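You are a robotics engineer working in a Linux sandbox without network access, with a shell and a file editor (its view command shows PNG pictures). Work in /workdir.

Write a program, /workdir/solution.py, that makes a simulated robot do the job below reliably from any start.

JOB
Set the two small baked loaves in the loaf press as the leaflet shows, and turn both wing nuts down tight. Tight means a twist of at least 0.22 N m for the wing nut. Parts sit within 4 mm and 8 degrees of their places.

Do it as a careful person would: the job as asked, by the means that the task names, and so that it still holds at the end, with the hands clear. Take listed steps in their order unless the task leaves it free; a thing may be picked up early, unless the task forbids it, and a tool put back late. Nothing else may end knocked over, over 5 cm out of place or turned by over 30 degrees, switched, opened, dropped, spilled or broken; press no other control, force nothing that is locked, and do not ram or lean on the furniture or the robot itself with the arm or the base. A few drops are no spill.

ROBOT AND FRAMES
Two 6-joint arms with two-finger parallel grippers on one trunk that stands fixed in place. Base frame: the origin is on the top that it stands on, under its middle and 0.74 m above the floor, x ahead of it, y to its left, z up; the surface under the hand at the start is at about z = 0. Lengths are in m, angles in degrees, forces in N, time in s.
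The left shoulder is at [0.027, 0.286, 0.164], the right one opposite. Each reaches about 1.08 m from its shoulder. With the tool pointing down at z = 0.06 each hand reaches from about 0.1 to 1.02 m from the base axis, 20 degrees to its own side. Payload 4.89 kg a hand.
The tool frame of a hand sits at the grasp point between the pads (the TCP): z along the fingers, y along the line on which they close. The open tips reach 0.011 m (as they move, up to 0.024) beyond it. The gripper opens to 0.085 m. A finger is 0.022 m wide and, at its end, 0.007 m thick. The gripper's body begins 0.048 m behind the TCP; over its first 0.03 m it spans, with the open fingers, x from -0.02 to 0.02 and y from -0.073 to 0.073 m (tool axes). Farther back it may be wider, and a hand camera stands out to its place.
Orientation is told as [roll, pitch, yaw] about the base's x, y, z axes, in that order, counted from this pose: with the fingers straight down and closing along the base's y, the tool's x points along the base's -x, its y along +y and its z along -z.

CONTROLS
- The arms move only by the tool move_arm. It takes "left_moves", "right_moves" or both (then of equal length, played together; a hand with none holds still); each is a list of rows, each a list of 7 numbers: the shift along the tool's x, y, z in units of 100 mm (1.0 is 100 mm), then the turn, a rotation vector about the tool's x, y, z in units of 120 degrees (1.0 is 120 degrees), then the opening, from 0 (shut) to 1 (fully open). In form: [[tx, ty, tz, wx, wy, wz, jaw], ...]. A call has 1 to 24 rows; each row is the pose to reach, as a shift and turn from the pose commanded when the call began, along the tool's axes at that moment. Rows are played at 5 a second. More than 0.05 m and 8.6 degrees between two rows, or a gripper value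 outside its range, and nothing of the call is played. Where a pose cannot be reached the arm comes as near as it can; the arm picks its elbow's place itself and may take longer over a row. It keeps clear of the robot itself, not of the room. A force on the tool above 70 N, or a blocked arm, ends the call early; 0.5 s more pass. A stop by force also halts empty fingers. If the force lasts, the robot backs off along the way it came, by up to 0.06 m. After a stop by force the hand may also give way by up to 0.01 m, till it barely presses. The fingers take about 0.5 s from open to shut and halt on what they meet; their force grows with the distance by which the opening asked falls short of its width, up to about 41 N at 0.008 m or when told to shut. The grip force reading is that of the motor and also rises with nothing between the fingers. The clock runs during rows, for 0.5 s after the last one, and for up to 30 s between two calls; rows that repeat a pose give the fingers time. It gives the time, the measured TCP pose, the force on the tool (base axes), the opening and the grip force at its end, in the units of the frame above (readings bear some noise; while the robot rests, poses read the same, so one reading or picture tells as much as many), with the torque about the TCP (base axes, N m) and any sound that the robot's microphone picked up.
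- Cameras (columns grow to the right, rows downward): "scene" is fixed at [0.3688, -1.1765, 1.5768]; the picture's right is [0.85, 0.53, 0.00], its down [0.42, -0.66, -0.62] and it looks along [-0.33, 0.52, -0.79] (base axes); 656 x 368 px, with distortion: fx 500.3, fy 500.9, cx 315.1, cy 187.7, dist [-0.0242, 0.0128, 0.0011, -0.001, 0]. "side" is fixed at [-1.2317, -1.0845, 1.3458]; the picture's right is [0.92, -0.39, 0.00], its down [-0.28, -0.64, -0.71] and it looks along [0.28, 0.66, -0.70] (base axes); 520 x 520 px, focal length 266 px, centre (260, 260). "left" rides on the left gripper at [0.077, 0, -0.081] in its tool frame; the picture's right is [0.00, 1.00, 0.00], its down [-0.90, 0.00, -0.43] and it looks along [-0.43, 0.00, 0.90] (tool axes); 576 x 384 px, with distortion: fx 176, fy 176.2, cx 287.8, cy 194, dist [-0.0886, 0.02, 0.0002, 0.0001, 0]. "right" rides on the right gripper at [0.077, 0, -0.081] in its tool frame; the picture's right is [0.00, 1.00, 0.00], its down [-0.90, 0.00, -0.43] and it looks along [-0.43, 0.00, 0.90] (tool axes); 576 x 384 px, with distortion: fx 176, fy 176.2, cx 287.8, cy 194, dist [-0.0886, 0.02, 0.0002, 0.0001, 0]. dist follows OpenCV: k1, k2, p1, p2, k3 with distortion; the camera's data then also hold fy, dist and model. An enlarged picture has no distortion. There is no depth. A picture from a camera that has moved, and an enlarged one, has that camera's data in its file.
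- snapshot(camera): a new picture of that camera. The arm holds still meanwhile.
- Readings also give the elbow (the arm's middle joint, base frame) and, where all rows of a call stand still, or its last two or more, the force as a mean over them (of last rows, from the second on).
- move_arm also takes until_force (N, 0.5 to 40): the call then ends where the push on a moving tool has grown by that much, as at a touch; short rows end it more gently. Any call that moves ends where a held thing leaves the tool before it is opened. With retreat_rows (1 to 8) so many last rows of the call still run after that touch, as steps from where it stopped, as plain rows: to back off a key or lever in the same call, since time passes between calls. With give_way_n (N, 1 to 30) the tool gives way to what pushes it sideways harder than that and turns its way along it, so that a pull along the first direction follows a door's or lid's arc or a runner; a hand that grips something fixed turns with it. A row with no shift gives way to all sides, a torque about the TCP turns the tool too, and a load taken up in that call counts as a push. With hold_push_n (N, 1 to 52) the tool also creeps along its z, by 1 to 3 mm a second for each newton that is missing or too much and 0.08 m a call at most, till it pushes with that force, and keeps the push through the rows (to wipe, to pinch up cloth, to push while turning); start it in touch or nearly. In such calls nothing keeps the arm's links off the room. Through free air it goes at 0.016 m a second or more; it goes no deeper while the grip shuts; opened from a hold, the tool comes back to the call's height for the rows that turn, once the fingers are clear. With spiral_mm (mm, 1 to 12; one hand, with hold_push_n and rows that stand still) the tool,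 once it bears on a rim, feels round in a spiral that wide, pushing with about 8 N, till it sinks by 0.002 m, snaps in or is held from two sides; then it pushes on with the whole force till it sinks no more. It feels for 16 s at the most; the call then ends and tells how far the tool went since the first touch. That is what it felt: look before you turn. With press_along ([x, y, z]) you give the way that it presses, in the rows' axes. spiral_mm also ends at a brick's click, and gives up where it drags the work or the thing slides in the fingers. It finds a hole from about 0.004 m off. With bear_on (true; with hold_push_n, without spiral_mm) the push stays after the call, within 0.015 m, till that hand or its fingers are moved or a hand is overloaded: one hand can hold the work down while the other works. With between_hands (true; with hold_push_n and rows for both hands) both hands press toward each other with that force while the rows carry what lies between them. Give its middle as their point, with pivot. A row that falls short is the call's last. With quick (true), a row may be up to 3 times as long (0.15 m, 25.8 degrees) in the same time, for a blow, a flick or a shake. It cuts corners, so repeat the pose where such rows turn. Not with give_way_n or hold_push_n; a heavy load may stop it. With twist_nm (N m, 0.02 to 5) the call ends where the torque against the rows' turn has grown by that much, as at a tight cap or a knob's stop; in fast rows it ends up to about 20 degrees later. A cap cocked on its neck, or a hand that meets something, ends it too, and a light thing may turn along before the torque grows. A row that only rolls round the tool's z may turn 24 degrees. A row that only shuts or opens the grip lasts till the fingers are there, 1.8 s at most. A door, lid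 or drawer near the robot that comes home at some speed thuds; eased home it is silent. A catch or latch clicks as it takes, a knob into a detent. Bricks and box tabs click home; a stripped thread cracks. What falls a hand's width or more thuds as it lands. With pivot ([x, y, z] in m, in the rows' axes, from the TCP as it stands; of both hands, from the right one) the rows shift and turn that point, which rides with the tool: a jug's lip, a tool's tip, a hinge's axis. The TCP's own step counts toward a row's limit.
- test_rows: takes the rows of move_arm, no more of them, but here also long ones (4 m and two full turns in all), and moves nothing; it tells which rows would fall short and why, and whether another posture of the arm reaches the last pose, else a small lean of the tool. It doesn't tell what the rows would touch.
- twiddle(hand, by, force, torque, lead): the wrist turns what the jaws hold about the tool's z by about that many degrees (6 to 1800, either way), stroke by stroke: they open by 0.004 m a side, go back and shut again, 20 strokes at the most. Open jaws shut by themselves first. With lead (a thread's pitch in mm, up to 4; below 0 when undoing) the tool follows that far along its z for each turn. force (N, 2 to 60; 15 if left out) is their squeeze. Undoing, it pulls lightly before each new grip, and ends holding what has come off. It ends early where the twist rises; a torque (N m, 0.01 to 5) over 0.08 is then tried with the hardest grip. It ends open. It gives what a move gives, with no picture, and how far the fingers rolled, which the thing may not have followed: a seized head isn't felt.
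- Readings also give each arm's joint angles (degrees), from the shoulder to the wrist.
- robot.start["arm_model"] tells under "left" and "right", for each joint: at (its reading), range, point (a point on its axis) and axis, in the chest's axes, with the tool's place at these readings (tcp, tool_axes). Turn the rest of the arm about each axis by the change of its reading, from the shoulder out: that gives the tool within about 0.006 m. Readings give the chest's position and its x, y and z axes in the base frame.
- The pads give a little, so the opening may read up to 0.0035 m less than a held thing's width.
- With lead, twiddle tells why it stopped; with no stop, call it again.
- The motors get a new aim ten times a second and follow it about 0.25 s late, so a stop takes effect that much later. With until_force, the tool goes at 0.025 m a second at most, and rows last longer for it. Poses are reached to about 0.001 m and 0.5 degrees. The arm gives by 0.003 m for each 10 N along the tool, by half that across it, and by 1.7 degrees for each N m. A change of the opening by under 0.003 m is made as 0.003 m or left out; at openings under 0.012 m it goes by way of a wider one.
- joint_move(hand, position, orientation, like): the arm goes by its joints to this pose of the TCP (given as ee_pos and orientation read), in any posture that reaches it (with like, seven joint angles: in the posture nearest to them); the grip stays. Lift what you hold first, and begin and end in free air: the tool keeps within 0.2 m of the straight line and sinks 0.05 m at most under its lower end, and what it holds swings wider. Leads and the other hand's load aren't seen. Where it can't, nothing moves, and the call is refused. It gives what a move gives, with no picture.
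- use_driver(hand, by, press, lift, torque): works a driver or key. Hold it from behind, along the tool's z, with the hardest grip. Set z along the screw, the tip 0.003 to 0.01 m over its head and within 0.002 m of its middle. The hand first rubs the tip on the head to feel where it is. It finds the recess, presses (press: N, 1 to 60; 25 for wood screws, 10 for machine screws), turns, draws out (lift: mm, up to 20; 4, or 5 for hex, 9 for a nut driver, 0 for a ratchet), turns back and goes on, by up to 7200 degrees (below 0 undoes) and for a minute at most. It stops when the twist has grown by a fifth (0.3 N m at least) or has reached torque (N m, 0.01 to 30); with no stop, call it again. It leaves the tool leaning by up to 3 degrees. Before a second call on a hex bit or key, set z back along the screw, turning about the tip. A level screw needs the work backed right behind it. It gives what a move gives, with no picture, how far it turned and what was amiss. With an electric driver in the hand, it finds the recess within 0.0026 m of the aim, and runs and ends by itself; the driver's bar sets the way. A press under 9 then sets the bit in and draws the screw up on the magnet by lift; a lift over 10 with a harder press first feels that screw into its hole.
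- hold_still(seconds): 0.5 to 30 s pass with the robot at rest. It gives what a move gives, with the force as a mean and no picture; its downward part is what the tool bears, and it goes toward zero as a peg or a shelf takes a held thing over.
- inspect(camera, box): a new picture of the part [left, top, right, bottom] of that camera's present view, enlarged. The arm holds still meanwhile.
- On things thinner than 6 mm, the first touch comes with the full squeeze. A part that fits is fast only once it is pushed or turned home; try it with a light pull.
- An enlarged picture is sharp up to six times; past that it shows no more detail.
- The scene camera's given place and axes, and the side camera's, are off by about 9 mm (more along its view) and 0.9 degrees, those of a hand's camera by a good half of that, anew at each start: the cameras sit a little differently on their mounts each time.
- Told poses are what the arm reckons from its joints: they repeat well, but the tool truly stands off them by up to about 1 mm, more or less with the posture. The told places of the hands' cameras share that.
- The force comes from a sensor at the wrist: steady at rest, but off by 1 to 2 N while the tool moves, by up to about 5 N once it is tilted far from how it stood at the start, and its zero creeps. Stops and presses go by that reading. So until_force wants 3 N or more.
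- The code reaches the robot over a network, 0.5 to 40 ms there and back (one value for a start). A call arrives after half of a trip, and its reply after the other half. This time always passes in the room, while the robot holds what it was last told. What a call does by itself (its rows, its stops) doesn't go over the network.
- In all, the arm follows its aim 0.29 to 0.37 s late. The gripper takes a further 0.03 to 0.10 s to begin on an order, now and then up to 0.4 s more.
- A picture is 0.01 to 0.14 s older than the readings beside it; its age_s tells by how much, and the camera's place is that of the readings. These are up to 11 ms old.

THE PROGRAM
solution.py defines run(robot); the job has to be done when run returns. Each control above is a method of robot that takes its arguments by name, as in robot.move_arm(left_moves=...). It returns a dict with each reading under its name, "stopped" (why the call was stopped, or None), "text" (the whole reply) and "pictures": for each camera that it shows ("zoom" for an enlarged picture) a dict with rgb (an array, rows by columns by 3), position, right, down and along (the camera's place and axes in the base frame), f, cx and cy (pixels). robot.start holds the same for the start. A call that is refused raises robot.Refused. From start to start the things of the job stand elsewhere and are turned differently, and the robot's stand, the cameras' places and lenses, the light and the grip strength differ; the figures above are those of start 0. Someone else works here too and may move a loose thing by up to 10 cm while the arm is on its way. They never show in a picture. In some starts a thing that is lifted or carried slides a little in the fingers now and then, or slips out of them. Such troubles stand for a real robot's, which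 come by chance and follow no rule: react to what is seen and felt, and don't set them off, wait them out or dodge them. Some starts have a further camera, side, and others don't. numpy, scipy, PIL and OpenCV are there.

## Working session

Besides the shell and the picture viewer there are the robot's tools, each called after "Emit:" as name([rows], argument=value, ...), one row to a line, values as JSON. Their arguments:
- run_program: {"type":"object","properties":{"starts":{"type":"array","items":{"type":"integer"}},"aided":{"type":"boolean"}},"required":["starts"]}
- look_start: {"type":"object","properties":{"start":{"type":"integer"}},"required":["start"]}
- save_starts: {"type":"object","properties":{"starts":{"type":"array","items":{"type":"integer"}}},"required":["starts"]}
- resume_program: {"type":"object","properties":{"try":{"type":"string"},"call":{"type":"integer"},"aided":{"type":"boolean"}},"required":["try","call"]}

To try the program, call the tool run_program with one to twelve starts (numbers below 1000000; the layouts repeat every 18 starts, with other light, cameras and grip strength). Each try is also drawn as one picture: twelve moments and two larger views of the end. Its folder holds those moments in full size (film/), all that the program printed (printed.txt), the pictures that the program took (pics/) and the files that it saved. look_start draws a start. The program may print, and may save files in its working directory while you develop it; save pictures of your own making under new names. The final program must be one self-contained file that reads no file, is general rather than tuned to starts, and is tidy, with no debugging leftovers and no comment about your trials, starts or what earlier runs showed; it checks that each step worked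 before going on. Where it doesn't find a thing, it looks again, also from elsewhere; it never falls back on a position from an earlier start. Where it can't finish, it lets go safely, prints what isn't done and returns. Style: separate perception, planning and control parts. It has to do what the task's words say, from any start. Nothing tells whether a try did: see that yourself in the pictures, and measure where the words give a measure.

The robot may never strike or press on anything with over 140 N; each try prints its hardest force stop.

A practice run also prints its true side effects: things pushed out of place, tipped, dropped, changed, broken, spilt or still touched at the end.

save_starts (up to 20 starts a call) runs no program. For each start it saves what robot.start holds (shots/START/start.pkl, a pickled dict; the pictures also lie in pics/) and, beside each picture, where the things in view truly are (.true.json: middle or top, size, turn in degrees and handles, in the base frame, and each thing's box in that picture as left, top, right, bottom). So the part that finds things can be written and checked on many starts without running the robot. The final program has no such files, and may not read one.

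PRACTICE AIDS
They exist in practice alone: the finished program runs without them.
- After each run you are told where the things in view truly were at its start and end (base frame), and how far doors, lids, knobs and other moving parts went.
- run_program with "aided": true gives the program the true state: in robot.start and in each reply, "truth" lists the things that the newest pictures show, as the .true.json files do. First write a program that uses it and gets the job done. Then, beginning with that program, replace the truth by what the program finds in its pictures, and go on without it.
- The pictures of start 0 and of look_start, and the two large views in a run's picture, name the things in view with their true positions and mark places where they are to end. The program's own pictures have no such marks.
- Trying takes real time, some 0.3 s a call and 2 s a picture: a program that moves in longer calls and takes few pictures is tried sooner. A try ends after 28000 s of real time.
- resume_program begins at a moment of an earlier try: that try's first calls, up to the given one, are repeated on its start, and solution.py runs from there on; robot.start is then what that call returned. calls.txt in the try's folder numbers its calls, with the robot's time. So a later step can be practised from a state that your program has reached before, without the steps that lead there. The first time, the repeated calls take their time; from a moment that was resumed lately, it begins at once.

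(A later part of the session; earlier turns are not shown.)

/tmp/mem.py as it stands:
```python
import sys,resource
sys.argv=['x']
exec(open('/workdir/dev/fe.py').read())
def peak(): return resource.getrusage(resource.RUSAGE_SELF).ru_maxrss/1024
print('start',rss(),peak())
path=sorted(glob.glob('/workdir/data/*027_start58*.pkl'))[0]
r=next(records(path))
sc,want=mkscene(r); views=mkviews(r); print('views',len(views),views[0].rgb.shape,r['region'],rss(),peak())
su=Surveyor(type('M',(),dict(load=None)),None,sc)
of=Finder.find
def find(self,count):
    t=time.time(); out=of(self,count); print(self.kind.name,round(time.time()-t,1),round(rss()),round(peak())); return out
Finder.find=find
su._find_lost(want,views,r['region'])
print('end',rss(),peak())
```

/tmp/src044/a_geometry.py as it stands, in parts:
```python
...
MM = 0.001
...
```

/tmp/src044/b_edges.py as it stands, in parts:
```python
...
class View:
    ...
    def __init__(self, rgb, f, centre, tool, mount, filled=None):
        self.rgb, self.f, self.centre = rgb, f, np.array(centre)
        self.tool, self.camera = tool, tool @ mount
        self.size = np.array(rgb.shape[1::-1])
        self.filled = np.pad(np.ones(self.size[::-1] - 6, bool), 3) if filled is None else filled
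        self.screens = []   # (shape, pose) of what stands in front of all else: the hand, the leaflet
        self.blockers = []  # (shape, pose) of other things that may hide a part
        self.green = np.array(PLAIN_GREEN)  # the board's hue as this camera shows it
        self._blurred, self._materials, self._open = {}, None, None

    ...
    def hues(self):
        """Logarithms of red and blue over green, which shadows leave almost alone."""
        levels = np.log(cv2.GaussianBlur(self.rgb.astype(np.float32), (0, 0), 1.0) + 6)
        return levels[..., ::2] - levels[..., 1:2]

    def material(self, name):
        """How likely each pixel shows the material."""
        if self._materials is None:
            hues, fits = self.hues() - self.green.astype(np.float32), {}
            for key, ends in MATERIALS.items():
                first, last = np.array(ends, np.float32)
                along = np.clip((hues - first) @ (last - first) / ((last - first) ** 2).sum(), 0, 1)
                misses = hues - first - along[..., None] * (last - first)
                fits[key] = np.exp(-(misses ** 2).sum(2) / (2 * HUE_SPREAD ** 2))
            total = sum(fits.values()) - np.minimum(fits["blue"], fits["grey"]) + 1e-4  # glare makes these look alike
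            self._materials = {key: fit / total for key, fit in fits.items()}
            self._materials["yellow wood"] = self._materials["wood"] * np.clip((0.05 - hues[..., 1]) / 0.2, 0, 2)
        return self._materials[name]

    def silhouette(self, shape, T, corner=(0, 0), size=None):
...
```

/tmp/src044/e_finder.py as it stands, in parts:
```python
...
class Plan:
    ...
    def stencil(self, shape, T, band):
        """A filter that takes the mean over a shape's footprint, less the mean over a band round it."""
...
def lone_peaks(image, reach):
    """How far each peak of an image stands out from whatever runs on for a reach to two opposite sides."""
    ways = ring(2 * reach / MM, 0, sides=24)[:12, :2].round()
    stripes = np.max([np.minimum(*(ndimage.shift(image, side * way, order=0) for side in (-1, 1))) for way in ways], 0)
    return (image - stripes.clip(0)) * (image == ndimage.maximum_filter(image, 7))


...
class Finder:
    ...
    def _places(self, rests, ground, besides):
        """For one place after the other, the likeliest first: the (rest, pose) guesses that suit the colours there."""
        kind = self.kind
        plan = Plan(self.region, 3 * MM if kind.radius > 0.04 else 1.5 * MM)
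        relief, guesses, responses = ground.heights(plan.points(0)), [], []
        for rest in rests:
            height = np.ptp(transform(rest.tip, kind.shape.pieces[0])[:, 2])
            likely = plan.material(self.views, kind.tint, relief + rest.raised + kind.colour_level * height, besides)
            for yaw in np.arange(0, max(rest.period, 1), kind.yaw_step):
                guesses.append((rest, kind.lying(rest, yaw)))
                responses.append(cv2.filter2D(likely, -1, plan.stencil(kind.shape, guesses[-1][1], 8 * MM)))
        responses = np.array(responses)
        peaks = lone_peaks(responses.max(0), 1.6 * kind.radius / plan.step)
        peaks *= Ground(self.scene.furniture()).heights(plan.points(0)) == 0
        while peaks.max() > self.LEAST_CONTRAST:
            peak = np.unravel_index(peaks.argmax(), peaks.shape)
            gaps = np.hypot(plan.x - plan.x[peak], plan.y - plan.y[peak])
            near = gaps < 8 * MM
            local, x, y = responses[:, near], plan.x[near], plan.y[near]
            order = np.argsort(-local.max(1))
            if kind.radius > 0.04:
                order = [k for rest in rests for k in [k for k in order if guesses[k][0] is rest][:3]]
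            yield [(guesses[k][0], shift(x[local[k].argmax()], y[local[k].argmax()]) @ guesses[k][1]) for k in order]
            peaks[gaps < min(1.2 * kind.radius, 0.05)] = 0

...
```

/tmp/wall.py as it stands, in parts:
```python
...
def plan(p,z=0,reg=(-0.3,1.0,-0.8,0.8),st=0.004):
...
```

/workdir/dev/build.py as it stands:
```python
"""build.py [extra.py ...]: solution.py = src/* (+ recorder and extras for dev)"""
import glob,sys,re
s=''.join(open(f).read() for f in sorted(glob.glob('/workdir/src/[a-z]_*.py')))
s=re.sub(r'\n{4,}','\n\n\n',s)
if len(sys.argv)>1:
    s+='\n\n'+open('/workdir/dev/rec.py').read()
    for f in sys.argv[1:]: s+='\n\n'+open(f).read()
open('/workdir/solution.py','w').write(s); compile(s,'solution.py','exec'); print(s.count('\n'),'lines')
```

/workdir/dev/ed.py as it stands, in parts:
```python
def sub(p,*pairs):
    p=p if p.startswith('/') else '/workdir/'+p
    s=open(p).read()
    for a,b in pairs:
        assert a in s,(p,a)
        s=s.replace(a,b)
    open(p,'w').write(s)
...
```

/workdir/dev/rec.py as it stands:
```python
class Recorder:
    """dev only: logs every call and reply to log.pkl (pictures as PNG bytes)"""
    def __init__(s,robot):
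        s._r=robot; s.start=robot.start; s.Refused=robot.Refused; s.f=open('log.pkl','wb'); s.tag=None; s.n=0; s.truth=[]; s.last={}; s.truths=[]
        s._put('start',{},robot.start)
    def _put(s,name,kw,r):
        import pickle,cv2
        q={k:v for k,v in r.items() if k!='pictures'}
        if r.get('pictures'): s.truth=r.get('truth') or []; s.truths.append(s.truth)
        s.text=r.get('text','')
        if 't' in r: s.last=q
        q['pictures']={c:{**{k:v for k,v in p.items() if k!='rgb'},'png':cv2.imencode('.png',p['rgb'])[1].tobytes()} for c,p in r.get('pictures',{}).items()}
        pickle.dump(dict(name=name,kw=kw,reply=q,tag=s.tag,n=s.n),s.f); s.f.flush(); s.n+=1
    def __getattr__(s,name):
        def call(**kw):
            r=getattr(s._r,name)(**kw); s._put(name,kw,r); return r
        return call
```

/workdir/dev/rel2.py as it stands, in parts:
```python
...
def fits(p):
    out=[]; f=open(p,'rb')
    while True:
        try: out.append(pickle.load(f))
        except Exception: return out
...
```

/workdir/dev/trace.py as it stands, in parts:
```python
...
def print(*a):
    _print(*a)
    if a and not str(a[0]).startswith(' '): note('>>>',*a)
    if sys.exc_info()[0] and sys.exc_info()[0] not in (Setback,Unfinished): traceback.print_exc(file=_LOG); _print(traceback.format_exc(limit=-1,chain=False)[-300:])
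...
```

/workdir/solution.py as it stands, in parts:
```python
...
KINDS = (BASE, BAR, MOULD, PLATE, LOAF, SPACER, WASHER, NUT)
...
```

```bash
cd /workdir && grep -n "material(\|blurred(" src/*.py; cat dev/ed.py; cat >> /tmp/mem.py <<'EOF'
print([sorted(v._blurred) for v in views])
print([(k.name,sum(len(np.arange(0,max(r.period,1),k.yaw_step)) for r in k.rests)) for k in KINDS])
EOF
python3 /tmp/mem.py; python3 -c "
import resource
exec(open('/workdir/solution.py').read())
print(resource.getrusage(resource.RUSAGE_SELF).ru_maxrss/1024, cv2.__version__, cv2.getNumThreads())"
```

```text
src/b_edges.py:127:    def blurred(self, blur):
src/b_edges.py:138:    def material(self, name):
src/b_edges.py:222:        image = view.blurred(step)
src/e_finder.py:27:    def material(self, views, name, z, besides=()):
src/e_finder.py:37:            total += shown * sample(view.material(name), pixels)
src/e_finder.py:47:            levels = np.log(sample(view.blurred(0.8), pixels))
src/e_finder.py:100:    green = ndimage.binary_opening(plan.material(views, "green", height) > 0.6, iterations=3)
src/e_finder.py:168:    wood = on_board * sum(plan.material(views, name, height + 0.01) for name in ("wood", "crust"))
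src/e_finder.py:185:            likely = view.material(kind.tint)[window]
src/e_finder.py:200:    return float(sample(view.material(kind.material), view.project(probes)[0][None]).mean()) if len(probes) else 0.0
src/e_finder.py:287:            likely = plan.material(self.views, kind.tint, relief + rest.raised + kind.colour_level * height, besides)
def sub(p,*pairs):
    p=p if p.startswith('/') else '/workdir/'+p
    s=open(p).read()
    for a,b in pairs:
        assert a in s,(p,a)
        s=s.replace(a,b)
    open(p,'w').write(s)
def between(p,a,b,new):
    p=p if p.startswith('/') else '/workdir/'+p
    s=open(p).read(); i=s.index(a); j=s.index(b,i+1) if b else len(s); open(p,'w').write(s[:i]+new+s[j:])
start 121.046875 121.6796875
views 4 (734, 1072, 3) (0.05, 0.64, -0.5, 0.54) 141.078125 140.9609375
base 1.1 279 294
bar 0.4 297 320
mould 0.3 297 320
plate 0.5 297 320
loaf 7.0 307 320
spacer 14.7 310 320
washer 2.4 310 320
wing nut 36.7 289 405
end 288.76171875 405.3515625
[[0.8], [0.8], [0.8], [0.8]]
[('base', 60), ('bar', 180), ('mould', 144), ('plate', 144), ('loaf', 72), ('spacer', 9), ('washer', 2), ('wing nut', 54)]
130.40234375 4.12.0 2
```

```bash
cd /workdir && (time python3 dev/fe.py 030_:survey 027_:survey) > /tmp/fe_before.txt 2>&1; cat /tmp/fe_before.txt
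python3 - <<'EOF'
exec(open('/workdir/dev/ed.py').read())
sub('src/b_edges.py',
('''    def material(self, name):
        """How likely each pixel shows the material."""
''','''    def material(self, name, window=np.s_[:]):
        """How likely each pixel shows the material, in the whole picture or in a window of it."""
'''),
('''            self._materials = {key: fit / total for key, fit in fits.items()}
            self._materials["yellow wood"] = self._materials["wood"] * np.clip((0.05 - hues[..., 1]) / 0.2, 0, 2)
        return self._materials[name]
''','''            fits["yellow wood"] = fits["wood"] * np.clip((0.05 - hues[..., 1]) / 0.2, 0, 2)
            self._percentages = {key: np.rint(100 * fit / total).astype(np.uint8) for key, fit in fits.items()}
        return self._percentages[name][window] / np.float32(100)
'''),
('self._materials','self._percentages'))
sub('src/e_finder.py',
('view.material(kind.tint)[window]','view.material(kind.tint, window)'),
('''                responses.append(cv2.filter2D(likely, -1, plan.stencil(kind.shape, guesses[-1][1], 8 * MM)))
''','''                stencil = plan.stencil(kind.shape, guesses[-1][1], 8 * MM)
                responses.append(cv2.filter2D(likely, -1, stencil).astype(np.float16))
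'''),
('lone_peaks(responses.max(0), 1.6','lone_peaks(responses.max(0).astype(np.float32), 1.6'))
EOF
python3 /tmp/mem.py
```

```text
Still running in the background as job /tmp/bash_jobs.1000/93928a88dec2 (pid 425).
```

```bash
cat /tmp/bash_jobs.1000/93928a88dec2/stdout /tmp/bash_jobs.1000/93928a88dec2/stderr
```

```text
030_start100 0 survey all 9s [] 
030_start101 0 survey all 9s [] 
030_start90 0 survey all 50s [] 
030_start91 0 survey all 13s [] 
030_start92 0 survey all 15s [] 
030_start93 0 survey all 16s [] 
030_start94 0 survey all 18s ['OFF spacer at [198. 305.  28.] e[6.5 1.2 8.1] tilt 85/30'] 
030_start95 0 survey all 57s [] 
030_start96 0 survey all 73s ['OFF spacer at [192. 239.  21.] e[ 1.2 -0.4  1. ] tilt 89/27'] 
030_start97 0 survey all 60s ['OFF spacer at [92. 92. 19.] e[-0.6  0.2 -1. ] tilt 72/26'] 
030_start98 0 survey all 37s [] 
030_start99 0 survey all 41s [] 
027_start54 0 survey all 48s [] 
027_start56 0 survey all 12s [] 
027_start57 0 survey all 17s [] 
027_start58 0 survey all 67s ['OFF spacer at [199. 306.  29.] e[7.1 1.7 9.2] tilt 84/30'] 
027_start59 0 survey all 64s [] 
027_start62 0 survey all 43s [] 
027_start63 0 survey all 48s [] 
027_start66 0 survey all 54s [] 
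027_start68 0 survey all 9s [] 
027_start69 0 survey all 14s [] 
027_start70 0 survey all 54s [] 
027_start71 0 survey all 14s [] 

real	14m2.474s
user	14m2.211s
sys	0m1.729s
start 121.03125 121.57421875
views 4 (734, 1072, 3) (0.05, 0.64, -0.5, 0.54) 141.30859375 141.1015625
base 1.3 225 225
bar 0.5 243 243
mould 0.4 243 243
plate 0.6 243 243
loaf 0.5 243 243
spacer 1.7 251 251
washer 2.5 251 251
wing nut 36.7 253 281
end 252.5859375 280.546875
[[0.8], [0.8], [0.8], [0.8]]
[('base', 60), ('bar', 180), ('mould', 144), ('plate', 144), ('loaf', 72), ('spacer', 9), ('washer', 2), ('wing nut', 54)]
```

```bash
cd /workdir && (OMP_NUM_THREADS=1 python3 dev/fe.py 030_:survey > /tmp/fe_a1.txt 2>&1 & OMP_NUM_THREADS=1 python3 dev/fe.py 027_:survey > /tmp/fe_a2.txt 2>&1; wait); cat /tmp/fe_a1.txt /tmp/fe_a2.txt
```

```text
030_start100 0 survey all 8s [] 
030_start101 0 survey all 8s [] 
030_start90 0 survey all 49s [] 
030_start91 0 survey all 12s [] 
030_start92 0 survey all 15s [] 
030_start93 0 survey all 17s [] 
030_start94 0 survey all 18s ['OFF spacer at [198. 305.  28.] e[6.5 1.2 8.1] tilt 85/30'] 
030_start95 0 survey all 54s [] 
030_start96 0 survey all 72s ['OFF spacer at [192. 239.  21.] e[ 1.2 -0.4  1. ] tilt 89/27'] 
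030_start97 0 survey all 61s ['OFF spacer at [92. 92. 19.] e[-0.6  0.2 -1. ] tilt 72/26'] 
030_start98 0 survey all 39s [] 
030_start99 0 survey all 47s [] 
027_start54 0 survey all 45s [] 
027_start56 0 survey all 12s [] 
027_start57 0 survey all 16s [] 
027_start58 0 survey all 43s [] 
027_start59 0 survey all 59s [] 
027_start62 0 survey all 40s [] 
027_start63 0 survey all 47s [] 
027_start66 0 survey all 55s [] 
027_start68 0 survey all 9s [] 
027_start69 0 survey all 15s [] 
027_start70 0 survey all 56s [] 
027_start71 0 survey all 14s [] 
```

```bash
cd /workdir && python3 dev/build.py && diff /tmp/solution044.py solution.py; awk 'length>120' solution.py | wc -l; cp solution.py /tmp/solution045.py; rm -rf /tmp/src045; cp -r src /tmp/src045; nohup sh -c 'for i in $(seq 1 900); do echo $(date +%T) $(free -m | awk "/Mem/{print \$3,\$7}"); sleep 3; done' > /tmp/memlog.txt 2>&1 &
sleep 1
```

```text
3057 lines
271c271
<         self._blurred, self._materials, self._open = {}, None, None
---
>         self._blurred, self._percentages, self._open = {}, None, None
305,307c305,307
<     def material(self, name):
<         """How likely each pixel shows the material."""
<         if self._materials is None:
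---
>     def material(self, name, window=np.s_[:]):
>         """How likely each pixel shows the material, in the whole picture or in a window of it."""
>         if self._percentages is None:
315,317c315,317
<             self._materials = {key: fit / total for key, fit in fits.items()}
<             self._materials["yellow wood"] = self._materials["wood"] * np.clip((0.05 - hues[..., 1]) / 0.2, 0, 2)
<         return self._materials[name]
---
>             fits["yellow wood"] = fits["wood"] * np.clip((0.05 - hues[..., 1]) / 0.2, 0, 2)
>             self._percentages = {key: np.rint(100 * fit / total).astype(np.uint8) for key, fit in fits.items()}
>         return self._percentages[name][window] / np.float32(100)
930c930
<             likely = view.material(kind.tint)[window]
---
>             likely = view.material(kind.tint, window)
1035c1035,1036
<                 responses.append(cv2.filter2D(likely, -1, plan.stencil(kind.shape, guesses[-1][1], 8 * MM)))
---
>                 stencil = plan.stencil(kind.shape, guesses[-1][1], 8 * MM)
>                 responses.append(cv2.filter2D(likely, -1, stencil).astype(np.float16))
1037c1038
<         peaks = lone_peaks(responses.max(0), 1.6 * kind.radius / plan.step)
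---
>         peaks = lone_peaks(responses.max(0).astype(np.float32), 1.6 * kind.radius / plan.step)
0
```

Emit:
run_program(starts=[224,225,226,227,228,229,230,231,232,233,234,235])

```text
start 224: the program ran to its end; ended at 1209 s after 865 calls; force stops 0; side effects: none; picture: runs/045_start224/film.png
truly, at the start (base frame, m): press base middle [0.187, -0.057, 0.077], turned -113.0 degrees; press bar middle [0.397, -0.055, 0.019], turned -90.0 degrees; press mould middle [0.483, 0.228, 0.039], turned 91.0 degrees; small baked loaf middle [0.38, -0.295, 0.032], turned -87.0 degrees; pressing plate middle [0.473, -0.21, 0.027], turned -90.0 degrees; wooden spacer middle [0.177, 0.294, 0.015], turned 53.0 degrees; black washer middle [0.47, 0.085, 0.022], turned -90.0 degrees; press mould middle [0.37, 0.19, 0.039], turned -88.0 degrees; small baked loaf middle [0.25, -0.368, 0.032], turned 66.0 degrees; pressing plate middle [0.497, -0.363, 0.027], turned 52.0 degrees; wooden spacer middle [0.242, 0.209, 0.027], turned 123.0 degrees; black washer middle [0.47, 0.03, 0.022], turned -90.0 degrees; wing nut middle [0.47, -0.035, 0.023], turned -90.0 degrees; wing nut middle [0.473, -0.093, 0.021], turned 83.0 degrees; loaf press leaflet middle [0.625, -0.055, 0.133], turned -90.0 degrees; green board middle [0.365, -0.055, 0.013], turned -90.0 degrees
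truly, at the end (base frame, m): press base middle [0.25, -0.055, 0.08], turned -90.0 degrees; press bar middle [0.251, -0.055, 0.119], turned -90.0 degrees; press mould middle [0.25, -0.003, 0.057], turned 90.0 degrees; small baked loaf middle [0.251, -0.004, 0.054], turned -91.0 degrees; pressing plate middle [0.251, -0.004, 0.088], turned -90.0 degrees; wooden spacer middle [0.25, -0.107, 0.097], turned 96.0 degrees; black washer middle [0.251, 0.069, 0.128], turned -106.0 degrees; press mould middle [0.25, -0.108, 0.057], turned -91.0 degrees; pressing plate middle [0.25, -0.107, 0.088], turned 89.0 degrees; black washer middle [0.251, -0.18, 0.128], turned -96.0 degrees; wing nut middle [0.25, -0.18, 0.141], turned -99.0 degrees; wing nut middle [0.25, 0.07, 0.141], turned -71.0 degrees
Setback: a loaf is not where it was.
The loaves are in the press, and both wing nuts are tight.

start 225: the program ran to its end; ended at 1301 s after 932 calls; force stops 0; side effects: none; picture: runs/045_start225/film.png
truly, at the start (base frame, m): press base middle [0.295, 0.045, 0.08], turned -90.0 degrees; press bar middle [0.397, 0.045, 0.019], turned -90.0 degrees; press mould middle [0.466, 0.357, 0.039], turned 66.0 degrees; small baked loaf middle [0.399, -0.228, 0.032], turned 80.0 degrees; pressing plate middle [0.47, -0.093, 0.027], turned 84.0 degrees; wooden spacer middle [0.218, 0.373, 0.027], turned 93.0 degrees; black washer middle [0.47, 0.185, 0.022], turned -90.0 degrees; press mould middle [0.339, 0.34, 0.039], turned -143.0 degrees; small baked loaf middle [0.18, -0.071, 0.02], turned 83.0 degrees; pressing plate middle [0.526, -0.253, 0.025], turned 13.0 degrees; wooden spacer middle [0.168, 0.274, 0.015], turned -102.0 degrees; black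 washer middle [0.47, 0.13, 0.022], turned -90.0 degrees; wing nut middle [0.47, 0.065, 0.023], turned -90.0 degrees; wing nut middle [0.464, 0.009, 0.021], turned 85.0 degrees; loaf press leaflet middle [0.629, 0.036, 0.133], turned -90.0 degrees; green board middle [0.365, 0.045, 0.013], turned -90.0 degrees
truly, at the end (base frame, m): press base middle [0.295, 0.047, 0.08], turned -90.0 degrees; press bar middle [0.296, 0.046, 0.119], turned -90.0 degrees; press mould middle [0.296, 0.099, 0.057], turned -91.0 degrees; small baked loaf middle [0.294, -0.003, 0.054], turned -91.0 degrees; pressing plate middle [0.296, -0.005, 0.088], turned 89.0 degrees; wooden spacer middle [0.297, 0.098, 0.097], turned -140.0 degrees; black washer middle [0.297, 0.172, 0.128], turned -93.0 degrees; press mould middle [0.295, -0.005, 0.057], turned 89.0 degrees; small baked loaf middle [0.296, 0.097, 0.054], turned 91.0 degrees; pressing plate middle [0.297, 0.098, 0.089], turned 89.0 degrees; black washer middle [0.295, -0.078, 0.128], turned -115.0 degrees; wing nut middle [0.296, 0.172, 0.141], turned -150.0 degrees; wing nut middle [0.294, -0.078, 0.141], turned 89.0 degrees
Setback: a wing nut is not between the fingers.
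Setback: a wing nut is not between the fingers.
The loaves are in the press, and both wing nuts are tight.

start 226: the program ran to its end; ended at 1158 s after 808 calls; force stops 0; side effects: none; picture: runs/045_start226/film.png
truly, at the start (base frame, m): press base middle [0.295, 0.045, 0.08], turned -90.0 degrees; press bar middle [0.397, 0.045, 0.019], turned -90.0 degrees; press mould middle [0.505, 0.373, 0.039], turned 114.0 degrees; small baked loaf middle [0.373, -0.257, 0.032], turned 84.0 degrees; pressing plate middle [0.473, -0.11, 0.027], turned -90.0 degrees; wooden spacer middle [0.212, 0.367, 0.027], turned 84.0 degrees; black washer middle [0.47, 0.185, 0.022], turned -90.0 degrees; press mould middle [0.366, 0.316, 0.039], turned -139.0 degrees; small baked loaf middle [0.214, -0.165, 0.032], turned -63.0 degrees; pressing plate middle [0.498, -0.246, 0.027], turned -128.0 degrees; wooden spacer middle [0.233, 0.308, 0.027], turned 159.0 degrees; black washer middle [0.47, 0.13, 0.022], turned -90.0 degrees; wing nut middle [0.459, 0.047, 0.021], turned 163.0 degrees; wing nut middle [0.454, -0.011, 0.021], turned -168.0 degrees; loaf press leaflet middle [0.625, 0.045, 0.133], turned -90.0 degrees; green board middle [0.365, 0.045, 0.013], turned -90.0 degrees
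truly, at the end (base frame, m): press base middle [0.295, 0.046, 0.08], turned -90.0 degrees; press bar middle [0.296, 0.045, 0.119], turned -90.0 degrees; press mould middle [0.296, 0.097, 0.057], turned 90.0 degrees; small baked loaf middle [0.297, -0.007, 0.054], turned 90.0 degrees; pressing plate middle [0.296, 0.096, 0.089], turned -90.0 degrees; wooden spacer middle [0.297, -0.007, 0.097], turned 66.0 degrees; black washer middle [0.296, 0.17, 0.128], turned -106.0 degrees; press mould middle [0.296, -0.007, 0.057], turned 90.0 degrees; small baked loaf middle [0.296, 0.099, 0.054], turned -89.0 degrees; pressing plate middle [0.297, -0.007, 0.089], turned -90.0 degrees; wooden spacer middle [0.296, 0.095, 0.097], turned 172.0 degrees; black washer middle [0.296, -0.079, 0.128], turned -112.0 degrees; wing nut middle [0.296, 0.171, 0.141], turned -158.0 degrees; wing nut middle [0.295, -0.079, 0.141], turned 83.0 degrees
The loaves are in the press, and both wing nuts are tight.

start 227: the program ran to its end; ended at 1222 s after 820 calls; force stops 0; side effects: none; picture: runs/045_start227/film.png
truly, at the start (base frame, m): press base middle [0.245, 0.095, 0.08], turned -90.0 degrees; press bar middle [0.347, 0.095, 0.019], turned -90.0 degrees; press mould middle [0.426, 0.385, 0.039], turned -143.0 degrees; small baked loaf middle [0.334, -0.179, 0.032], turned 59.0 degrees; pressing plate middle [0.423, -0.06, 0.027], turned -90.0 degrees; wooden spacer middle [0.192, 0.277, 0.027], turned -43.0 degrees; black washer middle [0.42, 0.235, 0.022], turned -90.0 degrees; press mould middle [0.301, 0.377, 0.039], turned -71.0 degrees; small baked loaf middle [0.246, -0.111, 0.032], turned 74.0 degrees; pressing plate middle [0.454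, -0.199, 0.027], turned 104.0 degrees; wooden spacer middle [0.187, 0.382, 0.027], turned -30.0 degrees; black washer middle [0.42, 0.18, 0.022], turned -90.0 degrees; wing nut middle [0.405, 0.015, 0.021], turned 30.0 degrees; wing nut middle [0.358, 0.286, 0.021], turned -114.0 degrees; loaf press leaflet middle [0.578, 0.101, 0.133], turned -89.0 degrees; green board middle [0.315, 0.095, 0.013], turned -90.0 degrees
truly, at the end (base frame, m): press base middle [0.245, 0.096, 0.08], turned -90.0 degrees; press bar middle [0.245, 0.096, 0.119], turned -90.0 degrees; press mould middle [0.245, 0.149, 0.057], turned 89.0 degrees; small baked loaf middle [0.246, 0.044, 0.054], turned 89.0 degrees; pressing plate middle [0.245, 0.148, 0.089], turned -91.0 degrees; wooden spacer middle [0.246, 0.148, 0.097], turned 62.0 degrees; black washer middle [0.246, 0.221, 0.128], turned -95.0 degrees; press mould middle [0.245, 0.044, 0.057], turned 90.0 degrees; small baked loaf middle [0.246, 0.148, 0.054], turned 89.0 degrees; pressing plate middle [0.245, 0.043, 0.088], turned -90.0 degrees; wooden spacer middle [0.246, 0.043, 0.097], turned 106.0 degrees; black washer middle [0.244, -0.029, 0.128], turned -123.0 degrees; wing nut middle [0.244, -0.029, 0.141], turned -77.0 degrees; wing nut middle [0.245, 0.221, 0.141], turned -137.0 degrees
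The loaves are in the press, and both wing nuts are tight.

start 228: the program ran to its end; ended at 1257 s after 846 calls; force stops 0; side effects: none; picture: runs/045_start228/film.png
truly, at the start (base frame, m): press base middle [0.192, -0.024, 0.078], turned 75.0 degrees; press bar middle [0.397, 0.045, 0.019], turned -90.0 degrees; press mould middle [0.494, 0.353, 0.039], turned -128.0 degrees; small baked loaf middle [0.416, -0.207, 0.032], turned -179.0 degrees; pressing plate middle [0.473, -0.11, 0.027], turned -90.0 degrees; wooden spacer middle [0.225, 0.335, 0.027], turned -25.0 degrees; black washer middle [0.47, 0.185, 0.022], turned -90.0 degrees; press mould middle [0.362, 0.272, 0.039], turned -55.0 degrees; small baked loaf middle [0.291, -0.282, 0.032], turned -67.0 degrees; pressing plate middle [0.531, -0.259, 0.024], turned -177.0 degrees; wooden spacer middle [0.249, 0.188, 0.027], turned 133.0 degrees; black washer middle [0.47, 0.13, 0.022], turned -90.0 degrees; wing nut middle [0.489, 0.082, 0.021], turned 8.0 degrees; wing nut middle [0.492, 0.025, 0.021], turned 49.0 degrees; loaf press leaflet middle [0.625, 0.045, 0.133], turned -90.0 degrees; green board middle [0.365, 0.045, 0.013], turned -90.0 degrees
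truly, at the end (base frame, m): press base middle [0.251, -0.024, 0.08], turned 89.0 degrees; press bar middle [0.252, -0.023, 0.119], turned -91.0 degrees; press mould middle [0.252, 0.027, 0.057], turned 89.0 degrees; small baked loaf middle [0.253, 0.029, 0.054], turned 89.0 degrees; pressing plate middle [0.253, -0.076, 0.088], turned -91.0 degrees; wooden spacer middle [0.253, -0.075, 0.097], turned 37.0 degrees; black washer middle [0.253, 0.101, 0.128], turned -117.0 degrees; press mould middle [0.251, -0.076, 0.057], turned -91.0 degrees; pressing plate middle [0.254, 0.027, 0.088], turned -91.0 degrees; wooden spacer middle [0.254, 0.027, 0.097], turned 112.0 degrees; black washer middle [0.25, -0.148, 0.128], turned -135.0 degrees; wing nut middle [0.252, 0.101, 0.141], turned -180.0 degrees; wing nut middle [0.25, -0.149, 0.141], turned -102.0 degrees
The loaves are in the press, and both wing nuts are tight.

start 229: the program ran to its end; ended at 1196 s after 833 calls; force stops 0; side effects: none; picture: runs/045_start229/film.png
truly, at the start (base frame, m): press base middle [0.182, 0.025, 0.077], turned -62.0 degrees; press bar middle [0.397, 0.045, 0.019], turned -90.0 degrees; press mould middle [0.478, 0.398, 0.036], turned -8.0 degrees; small baked loaf middle [0.379, -0.215, 0.032], turned -49.0 degrees; pressing plate middle [0.473, -0.11, 0.027], turned -90.0 degrees; wooden spacer middle [0.232, 0.222, 0.027], turned 140.0 degrees; black washer middle [0.47, 0.185, 0.022], turned -90.0 degrees; press mould middle [0.37, 0.29, 0.039], turned -88.0 degrees; small baked loaf middle [0.248, -0.21, 0.032], turned -34.0 degrees; pressing plate middle [0.473, -0.225, 0.027], turned -90.0 degrees; wooden spacer middle [0.171,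 0.302, 0.015], turned 97.0 degrees; black washer middle [0.47, 0.13, 0.022], turned -90.0 degrees; wing nut middle [0.35, 0.216, 0.02], turned -2.0 degrees; wing nut middle [0.471, 0.064, 0.02], turned 91.0 degrees; loaf press leaflet middle [0.625, 0.045, 0.133], turned -90.0 degrees; green board middle [0.365, 0.045, 0.013], turned -90.0 degrees
truly, at the end (base frame, m): press base middle [0.251, 0.008, 0.08], turned -90.0 degrees; press bar middle [0.252, 0.008, 0.119], turned -90.0 degrees; press mould middle [0.251, -0.044, 0.057], turned -90.0 degrees; small baked loaf middle [0.25, -0.043, 0.054], turned 88.0 degrees; pressing plate middle [0.252, 0.058, 0.088], turned -89.0 degrees; wooden spacer middle [0.252, 0.058, 0.097], turned 113.0 degrees; black washer middle [0.251, 0.133, 0.128], turned -108.0 degrees; press mould middle [0.251, 0.059, 0.057], turned -90.0 degrees; small baked loaf middle [0.252, 0.059, 0.054], turned -89.0 degrees; pressing plate middle [0.252, -0.044, 0.088], turned -90.0 degrees; wooden spacer middle [0.252, -0.044, 0.097], turned 8.0 degrees; black washer middle [0.252, -0.117, 0.128], turned -129.0 degrees; wing nut middle [0.251, 0.133, 0.141], turned -147.0 degrees; wing nut middle [0.251, -0.117, 0.141], turned 175.0 degrees
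The loaves are in the press, and both wing nuts are tight.

start 230: the program ran to its end; ended at 1306 s after 962 calls; force stops 0; side effects: none; picture: runs/045_start230/film.png
truly, at the start (base frame, m): press base middle [0.191, -0.112, 0.08], turned -96.0 degrees; press bar middle [0.347, -0.005, 0.019], turned -90.0 degrees; press mould middle [0.415, 0.313, 0.039], turned 125.0 degrees; small baked loaf middle [0.33, -0.245, 0.032], turned -87.0 degrees; pressing plate middle [0.423, -0.16, 0.027], turned -90.0 degrees; wooden spacer middle [0.193, 0.181, 0.027], turned 111.0 degrees; black washer middle [0.42, 0.135, 0.022], turned -90.0 degrees; press mould middle [0.317, 0.274, 0.039], turned 93.0 degrees; small baked loaf middle [0.237, -0.339, 0.032], turned -20.0 degrees; pressing plate middle [0.403, -0.368, 0.023], turned -56.0 degrees; wooden spacer middle [0.239, 0.313, 0.027], turned 8.0 degrees; black washer middle [0.42, 0.08, 0.022], turned -90.0 degrees; wing nut middle [0.276, 0.106, 0.021], turned -112.0 degrees; wing nut middle [0.302, -0.163, 0.021], turned -100.0 degrees; loaf press leaflet middle [0.58, -0.031, 0.133], turned -90.0 degrees; green board middle [0.315, -0.005, 0.013], turned -90.0 degrees
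truly, at the end (base frame, m): press base middle [0.192, -0.114, 0.08], turned -97.0 degrees; press bar middle [0.193, -0.114, 0.119], turned -97.0 degrees; press mould middle [0.199, -0.061, 0.057], turned 84.0 degrees; small baked loaf middle [0.188, -0.165, 0.054], turned 82.0 degrees; pressing plate middle [0.188, -0.164, 0.088], turned -97.0 degrees; wooden spacer middle [0.189, -0.164, 0.097], turned 79.0 degrees; black washer middle [0.207, 0.011, 0.128], turned -117.0 degrees; press mould middle [0.187, -0.165, 0.057], turned 83.0 degrees; small baked loaf middle [0.198, -0.06, 0.054], turned -95.0 degrees; pressing plate middle [0.2, -0.062, 0.088], turned -96.0 degrees; wooden spacer middle [0.201, -0.062, 0.097], turned 32.0 degrees; black washer middle [0.178, -0.237, 0.128], turned -104.0 degrees; wing nut middle [0.206, 0.011, 0.141], turned 10.0 degrees; wing nut middle [0.177, -0.238, 0.141], turned 84.0 degrees
Setback: a mould is not between the fingers.
Setback: a wing nut is not between the fingers.
The loaves are in the press, and both wing nuts are tight.

start 231: the program ran to its end; ended at 1243 s after 926 calls; force stops 0; side effects: none; picture: runs/045_start231/film.png
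truly, at the start (base frame, m): press base middle [0.181, 0.026, 0.076], turned -70.0 degrees; press bar middle [0.397, 0.045, 0.019], turned -90.0 degrees; press mould middle [0.403, 0.4, 0.036], turned 173.0 degrees; small baked loaf middle [0.385, -0.275, 0.032], turned 71.0 degrees; pressing plate middle [0.396, -0.151, 0.027], turned -8.0 degrees; wooden spacer middle [0.184, 0.364, 0.015], turned -94.0 degrees; black washer middle [0.47, 0.185, 0.022], turned -90.0 degrees; press mould middle [0.436, 0.28, 0.039], turned -150.0 degrees; small baked loaf middle [0.193, -0.227, 0.029], turned 32.0 degrees; pressing plate middle [0.555, -0.279, 0.015], turned 81.0 degrees; wooden spacer middle [0.28, 0.252, 0.027], turned -142.0 degrees; black washer middle [0.47, 0.13, 0.022], turned -90.0 degrees; wing nut middle [0.327, 0.02, 0.021], turned -178.0 degrees; wing nut middle [0.348, 0.128, 0.021], turned 86.0 degrees; loaf press leaflet middle [0.626, 0.065, 0.133], turned -90.0 degrees; green board middle [0.365, 0.045, 0.013], turned -90.0 degrees
truly, at the end (base frame, m): press base middle [0.243, 0.034, 0.08], turned -96.0 degrees; press bar middle [0.243, 0.034, 0.119], turned -96.0 degrees; press mould middle [0.239, -0.018, 0.057], turned 84.0 degrees; small baked loaf middle [0.24, -0.018, 0.054], turned 85.0 degrees; pressing plate middle [0.25, 0.085, 0.088], turned 84.0 degrees; black washer middle [0.255, 0.158, 0.128], turned -95.0 degrees; press mould middle [0.249, 0.085, 0.057], turned 84.0 degrees; small baked loaf middle [0.25, 0.086, 0.054], turned -98.0 degrees; pressing plate middle [0.24, -0.018, 0.088], turned 84.0 degrees; wooden spacer middle [0.251, 0.085, 0.097], turned -172.0 degrees; black washer middle [0.231, -0.09, 0.128],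 turned -118.0 degrees; wing nut middle [0.231, -0.091, 0.141], turned -172.0 degrees; wing nut middle [0.255, 0.158, 0.141], turned 24.0 degrees
Setback: a wing nut is not between the fingers.
Setback: the grip is too weak to lift a base.
The loaves are in the press, and both wing nuts are tight.

start 232: the program ran to its end; ended at 1267 s after 925 calls; force stops 0; side effects: none; picture: runs/045_start232/film.png
truly, at the start (base frame, m): press base middle [0.225, 0.046, 0.08], turned -114.0 degrees; press bar middle [0.397, 0.045, 0.019], turned -90.0 degrees; press mould middle [0.487, 0.347, 0.039], turned -88.0 degrees; small baked loaf middle [0.38, -0.195, 0.032], turned -87.0 degrees; pressing plate middle [0.473, -0.11, 0.027], turned -90.0 degrees; wooden spacer middle [0.221, 0.275, 0.027], turned 51.0 degrees; black washer middle [0.47, 0.185, 0.022], turned -90.0 degrees; press mould middle [0.361, 0.359, 0.039], turned -165.0 degrees; small baked loaf middle [0.223, -0.234, 0.032], turned -55.0 degrees; pressing plate middle [0.545, -0.296, 0.021], turned 45.0 degrees; wooden spacer middle [0.194, 0.366, 0.015], turned 21.0 degrees; black washer middle [0.47, 0.13, 0.022], turned -90.0 degrees; wing nut middle [0.479, 0.078, 0.021], turned 83.0 degrees; wing nut middle [0.47, -0.011, 0.023], turned -90.0 degrees; loaf press leaflet middle [0.625, 0.045, 0.133], turned -90.0 degrees; green board middle [0.365, 0.045, 0.013], turned -90.0 degrees
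truly, at the end (base frame, m): press base middle [0.263, 0.025, 0.08], turned -96.0 degrees; press bar middle [0.264, 0.025, 0.119], turned -96.0 degrees; press mould middle [0.258, -0.027, 0.057], turned 84.0 degrees; small baked loaf middle [0.258, -0.027, 0.054], turned -96.0 degrees; pressing plate middle [0.258, -0.027, 0.088], turned -95.0 degrees; wooden spacer middle [0.268, 0.074, 0.097], turned 57.0 degrees; black washer middle [0.276, 0.15, 0.128], turned -102.0 degrees; press mould middle [0.269, 0.076, 0.057], turned 84.0 degrees; small baked loaf middle [0.269, 0.076, 0.054], turned -96.0 degrees; pressing plate middle [0.268, 0.075, 0.088], turned 84.0 degrees; wooden spacer middle [0.258, -0.027, 0.097], turned 1.0 degrees; black washer middle [0.251, -0.099, 0.128], turned -104.0 degrees; wing nut middle [0.25, -0.099, 0.141], turned -172.0 degrees; wing nut middle [0.275, 0.15, 0.141], turned -155.0 degrees
Setback: the grip is too weak to lift a base.
Setback: the end of the base has not come up.
The loaves are in the press, and both wing nuts are tight.

start 233: the program ran to its end; ended at 1243 s after 880 calls; force stops 0; side effects: none; picture: runs/045_start233/film.png
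truly, at the start (base frame, m): press base middle [0.269, -0.06, 0.08], turned -96.0 degrees; press bar middle [0.391, 0.035, 0.019], turned -89.0 degrees; press mould middle [0.486, 0.364, 0.039], turned 171.0 degrees; small baked loaf middle [0.378, -0.206, 0.032], turned -86.0 degrees; pressing plate middle [0.465, -0.103, 0.027], turned -58.0 degrees; wooden spacer middle [0.27, 0.204, 0.027], turned -115.0 degrees; black washer middle [0.462, 0.176, 0.022], turned -89.0 degrees; press mould middle [0.36, 0.279, 0.039], turned -87.0 degrees; small baked loaf middle [0.299, -0.285, 0.032], turned -71.0 degrees; pressing plate middle [0.427, -0.3, 0.027], turned -21.0 degrees; wooden spacer middle [0.29, 0.371, 0.027], turned 70.0 degrees; black washer middle [0.463, 0.121, 0.022], turned -89.0 degrees; wing nut middle [0.352, 0.2, 0.021], turned -173.0 degrees; wing nut middle [0.458, 0.07, 0.021], turned -123.0 degrees; loaf press leaflet middle [0.629, 0.024, 0.133], turned -90.0 degrees; green board middle [0.359, 0.034, 0.013], turned -89.0 degrees
truly, at the end (base frame, m): press base middle [0.269, -0.058, 0.08], turned -96.0 degrees; press bar middle [0.27, -0.058, 0.119], turned -96.0 degrees; press mould middle [0.274, -0.007, 0.057], turned 84.0 degrees; small baked loaf middle [0.274, -0.009, 0.054], turned 82.0 degrees; pressing plate middle [0.275, -0.008, 0.089], turned 84.0 degrees; wooden spacer middle [0.265, -0.11, 0.097], turned -148.0 degrees; black washer middle [0.283, 0.066, 0.128], turned -103.0 degrees; press mould middle [0.264, -0.109, 0.057], turned -96.0 degrees; pressing plate middle [0.265, -0.109, 0.088], turned 84.0 degrees; wooden spacer middle [0.276, -0.009, 0.097], turned -29.0 degrees; black washer middle [0.256, -0.182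, 0.128], turned -104.0 degrees; wing nut middle [0.283, 0.066, 0.141], turned 14.0 degrees; wing nut middle [0.255, -0.182, 0.141], turned 70.0 degrees
Setback: a wing nut is not between the fingers.
The loaves are in the press, and both wing nuts are tight.

start 234: the program ran to its end; ended at 1376 s after 1047 calls; force stops 0; side effects: none; picture: runs/045_start234/film.png
truly, at the start (base frame, m): press base middle [0.202, 0.012, 0.078], turned -99.0 degrees; press bar middle [0.397, 0.045, 0.019], turned -90.0 degrees; press mould middle [0.463, 0.392, 0.038], turned -85.0 degrees; small baked loaf middle [0.38, -0.195, 0.032], turned -87.0 degrees; pressing plate middle [0.461, -0.141, 0.027], turned -105.0 degrees; wooden spacer middle [0.215, 0.211, 0.027], turned 89.0 degrees; black washer middle [0.47, 0.185, 0.022], turned -90.0 degrees; press mould middle [0.401, 0.278, 0.039], turned 160.0 degrees; small baked loaf middle [0.272, -0.256, 0.032], turned 41.0 degrees; pressing plate middle [0.441, -0.301, 0.025], turned -53.0 degrees; wooden spacer middle [0.237, 0.354, 0.027], turned 123.0 degrees; black washer middle [0.47, 0.13, 0.022], turned -90.0 degrees; wing nut middle [0.47, 0.065, 0.023], turned -90.0 degrees; wing nut middle [0.439, 0.044, 0.02], turned -88.0 degrees; loaf press leaflet middle [0.626, 0.037, 0.133], turned -90.0 degrees; green board middle [0.365, 0.045, 0.013], turned -90.0 degrees
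truly, at the end (base frame, m): press base middle [0.249, 0.019, 0.08], turned -90.0 degrees; press bar middle [0.25, 0.019, 0.119], turned 90.0 degrees; press mould middle [0.25, -0.034, 0.057], turned 90.0 degrees; small baked loaf middle [0.251, 0.07, 0.054], turned -91.0 degrees; pressing plate middle [0.249, -0.034, 0.088], turned -90.0 degrees; wooden spacer middle [0.253, 0.068, 0.097], turned 67.0 degrees; black washer middle [0.251, 0.143, 0.128], turned -108.0 degrees; press mould middle [0.251, 0.07, 0.057], turned 90.0 degrees; small baked loaf middle [0.25, -0.035, 0.054], turned 89.0 degrees; pressing plate middle [0.252, 0.068, 0.088], turned 90.0 degrees; wooden spacer middle [0.249, -0.033, 0.097], turned 163.0 degrees; black washer middle [0.249, -0.106, 0.128], turned -130.0 degrees; wing nut middle [0.25, 0.144, 0.141], turned -160.0 degrees; wing nut middle [0.249, -0.106, 0.141], turned 76.0 degrees
Setback: a loaf is not between the fingers.
Setback: a spacer is not where it was.
Setback: a wing nut is not between the fingers.
The loaves are in the press, and both wing nuts are tight.

start 235: the program ran to its end; ended at 1285 s after 932 calls; force stops 0; side effects: none; picture: runs/045_start235/film.png
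truly, at the start (base frame, m): press base middle [0.218, 0.041, 0.078], turned -178.0 degrees; press bar middle [0.397, 0.045, 0.019], turned -90.0 degrees; press mould middle [0.49, 0.323, 0.039], turned -78.0 degrees; small baked loaf middle [0.373, -0.275, 0.032], turned -38.0 degrees; pressing plate middle [0.473, -0.11, 0.027], turned -90.0 degrees; wooden spacer middle [0.309, 0.405, 0.015], turned -107.0 degrees; black washer middle [0.47, 0.185, 0.022], turned -90.0 degrees; press mould middle [0.382, 0.362, 0.039], turned 86.0 degrees; small baked loaf middle [0.182, -0.108, 0.02], turned 94.0 degrees; pressing plate middle [0.492, -0.262, 0.027], turned 144.0 degrees; wooden spacer middle [0.193, 0.347, 0.015], turned 116.0 degrees; black washer middle [0.47, 0.13, 0.022], turned -90.0 degrees; wing nut middle [0.334, -0.165, 0.021], turned 89.0 degrees; wing nut middle [0.378, -0.175, 0.021], turned 34.0 degrees; loaf press leaflet middle [0.625, 0.045, 0.133], turned -90.0 degrees; green board middle [0.365, 0.045, 0.013], turned -90.0 degrees
truly, at the end (base frame, m): press base middle [0.271, 0.046, 0.08], turned 98.0 degrees; press bar middle [0.271, 0.046, 0.119], turned -83.0 degrees; press mould middle [0.278, -0.006, 0.057], turned -83.0 degrees; small baked loaf middle [0.277, -0.005, 0.054], turned 97.0 degrees; pressing plate middle [0.264, 0.096, 0.088], turned -83.0 degrees; wooden spacer middle [0.265, 0.096, 0.097], turned -167.0 degrees; black washer middle [0.255, 0.17, 0.128], turned -96.0 degrees; press mould middle [0.264, 0.097, 0.057], turned -82.0 degrees; small baked loaf middle [0.264, 0.097, 0.054], turned -82.0 degrees; pressing plate middle [0.278, -0.006, 0.088], turned -83.0 degrees; wooden spacer middle [0.278, -0.005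, 0.097], turned 123.0 degrees; black washer middle [0.288, -0.077, 0.128], turned -122.0 degrees; wing nut middle [0.287, -0.078, 0.141], turned -80.0 degrees; wing nut middle [0.254, 0.17, 0.141], turned -86.0 degrees
Setback: a wing nut is not yet tight.
The loaves are in the press, and both wing nuts are tight.
```

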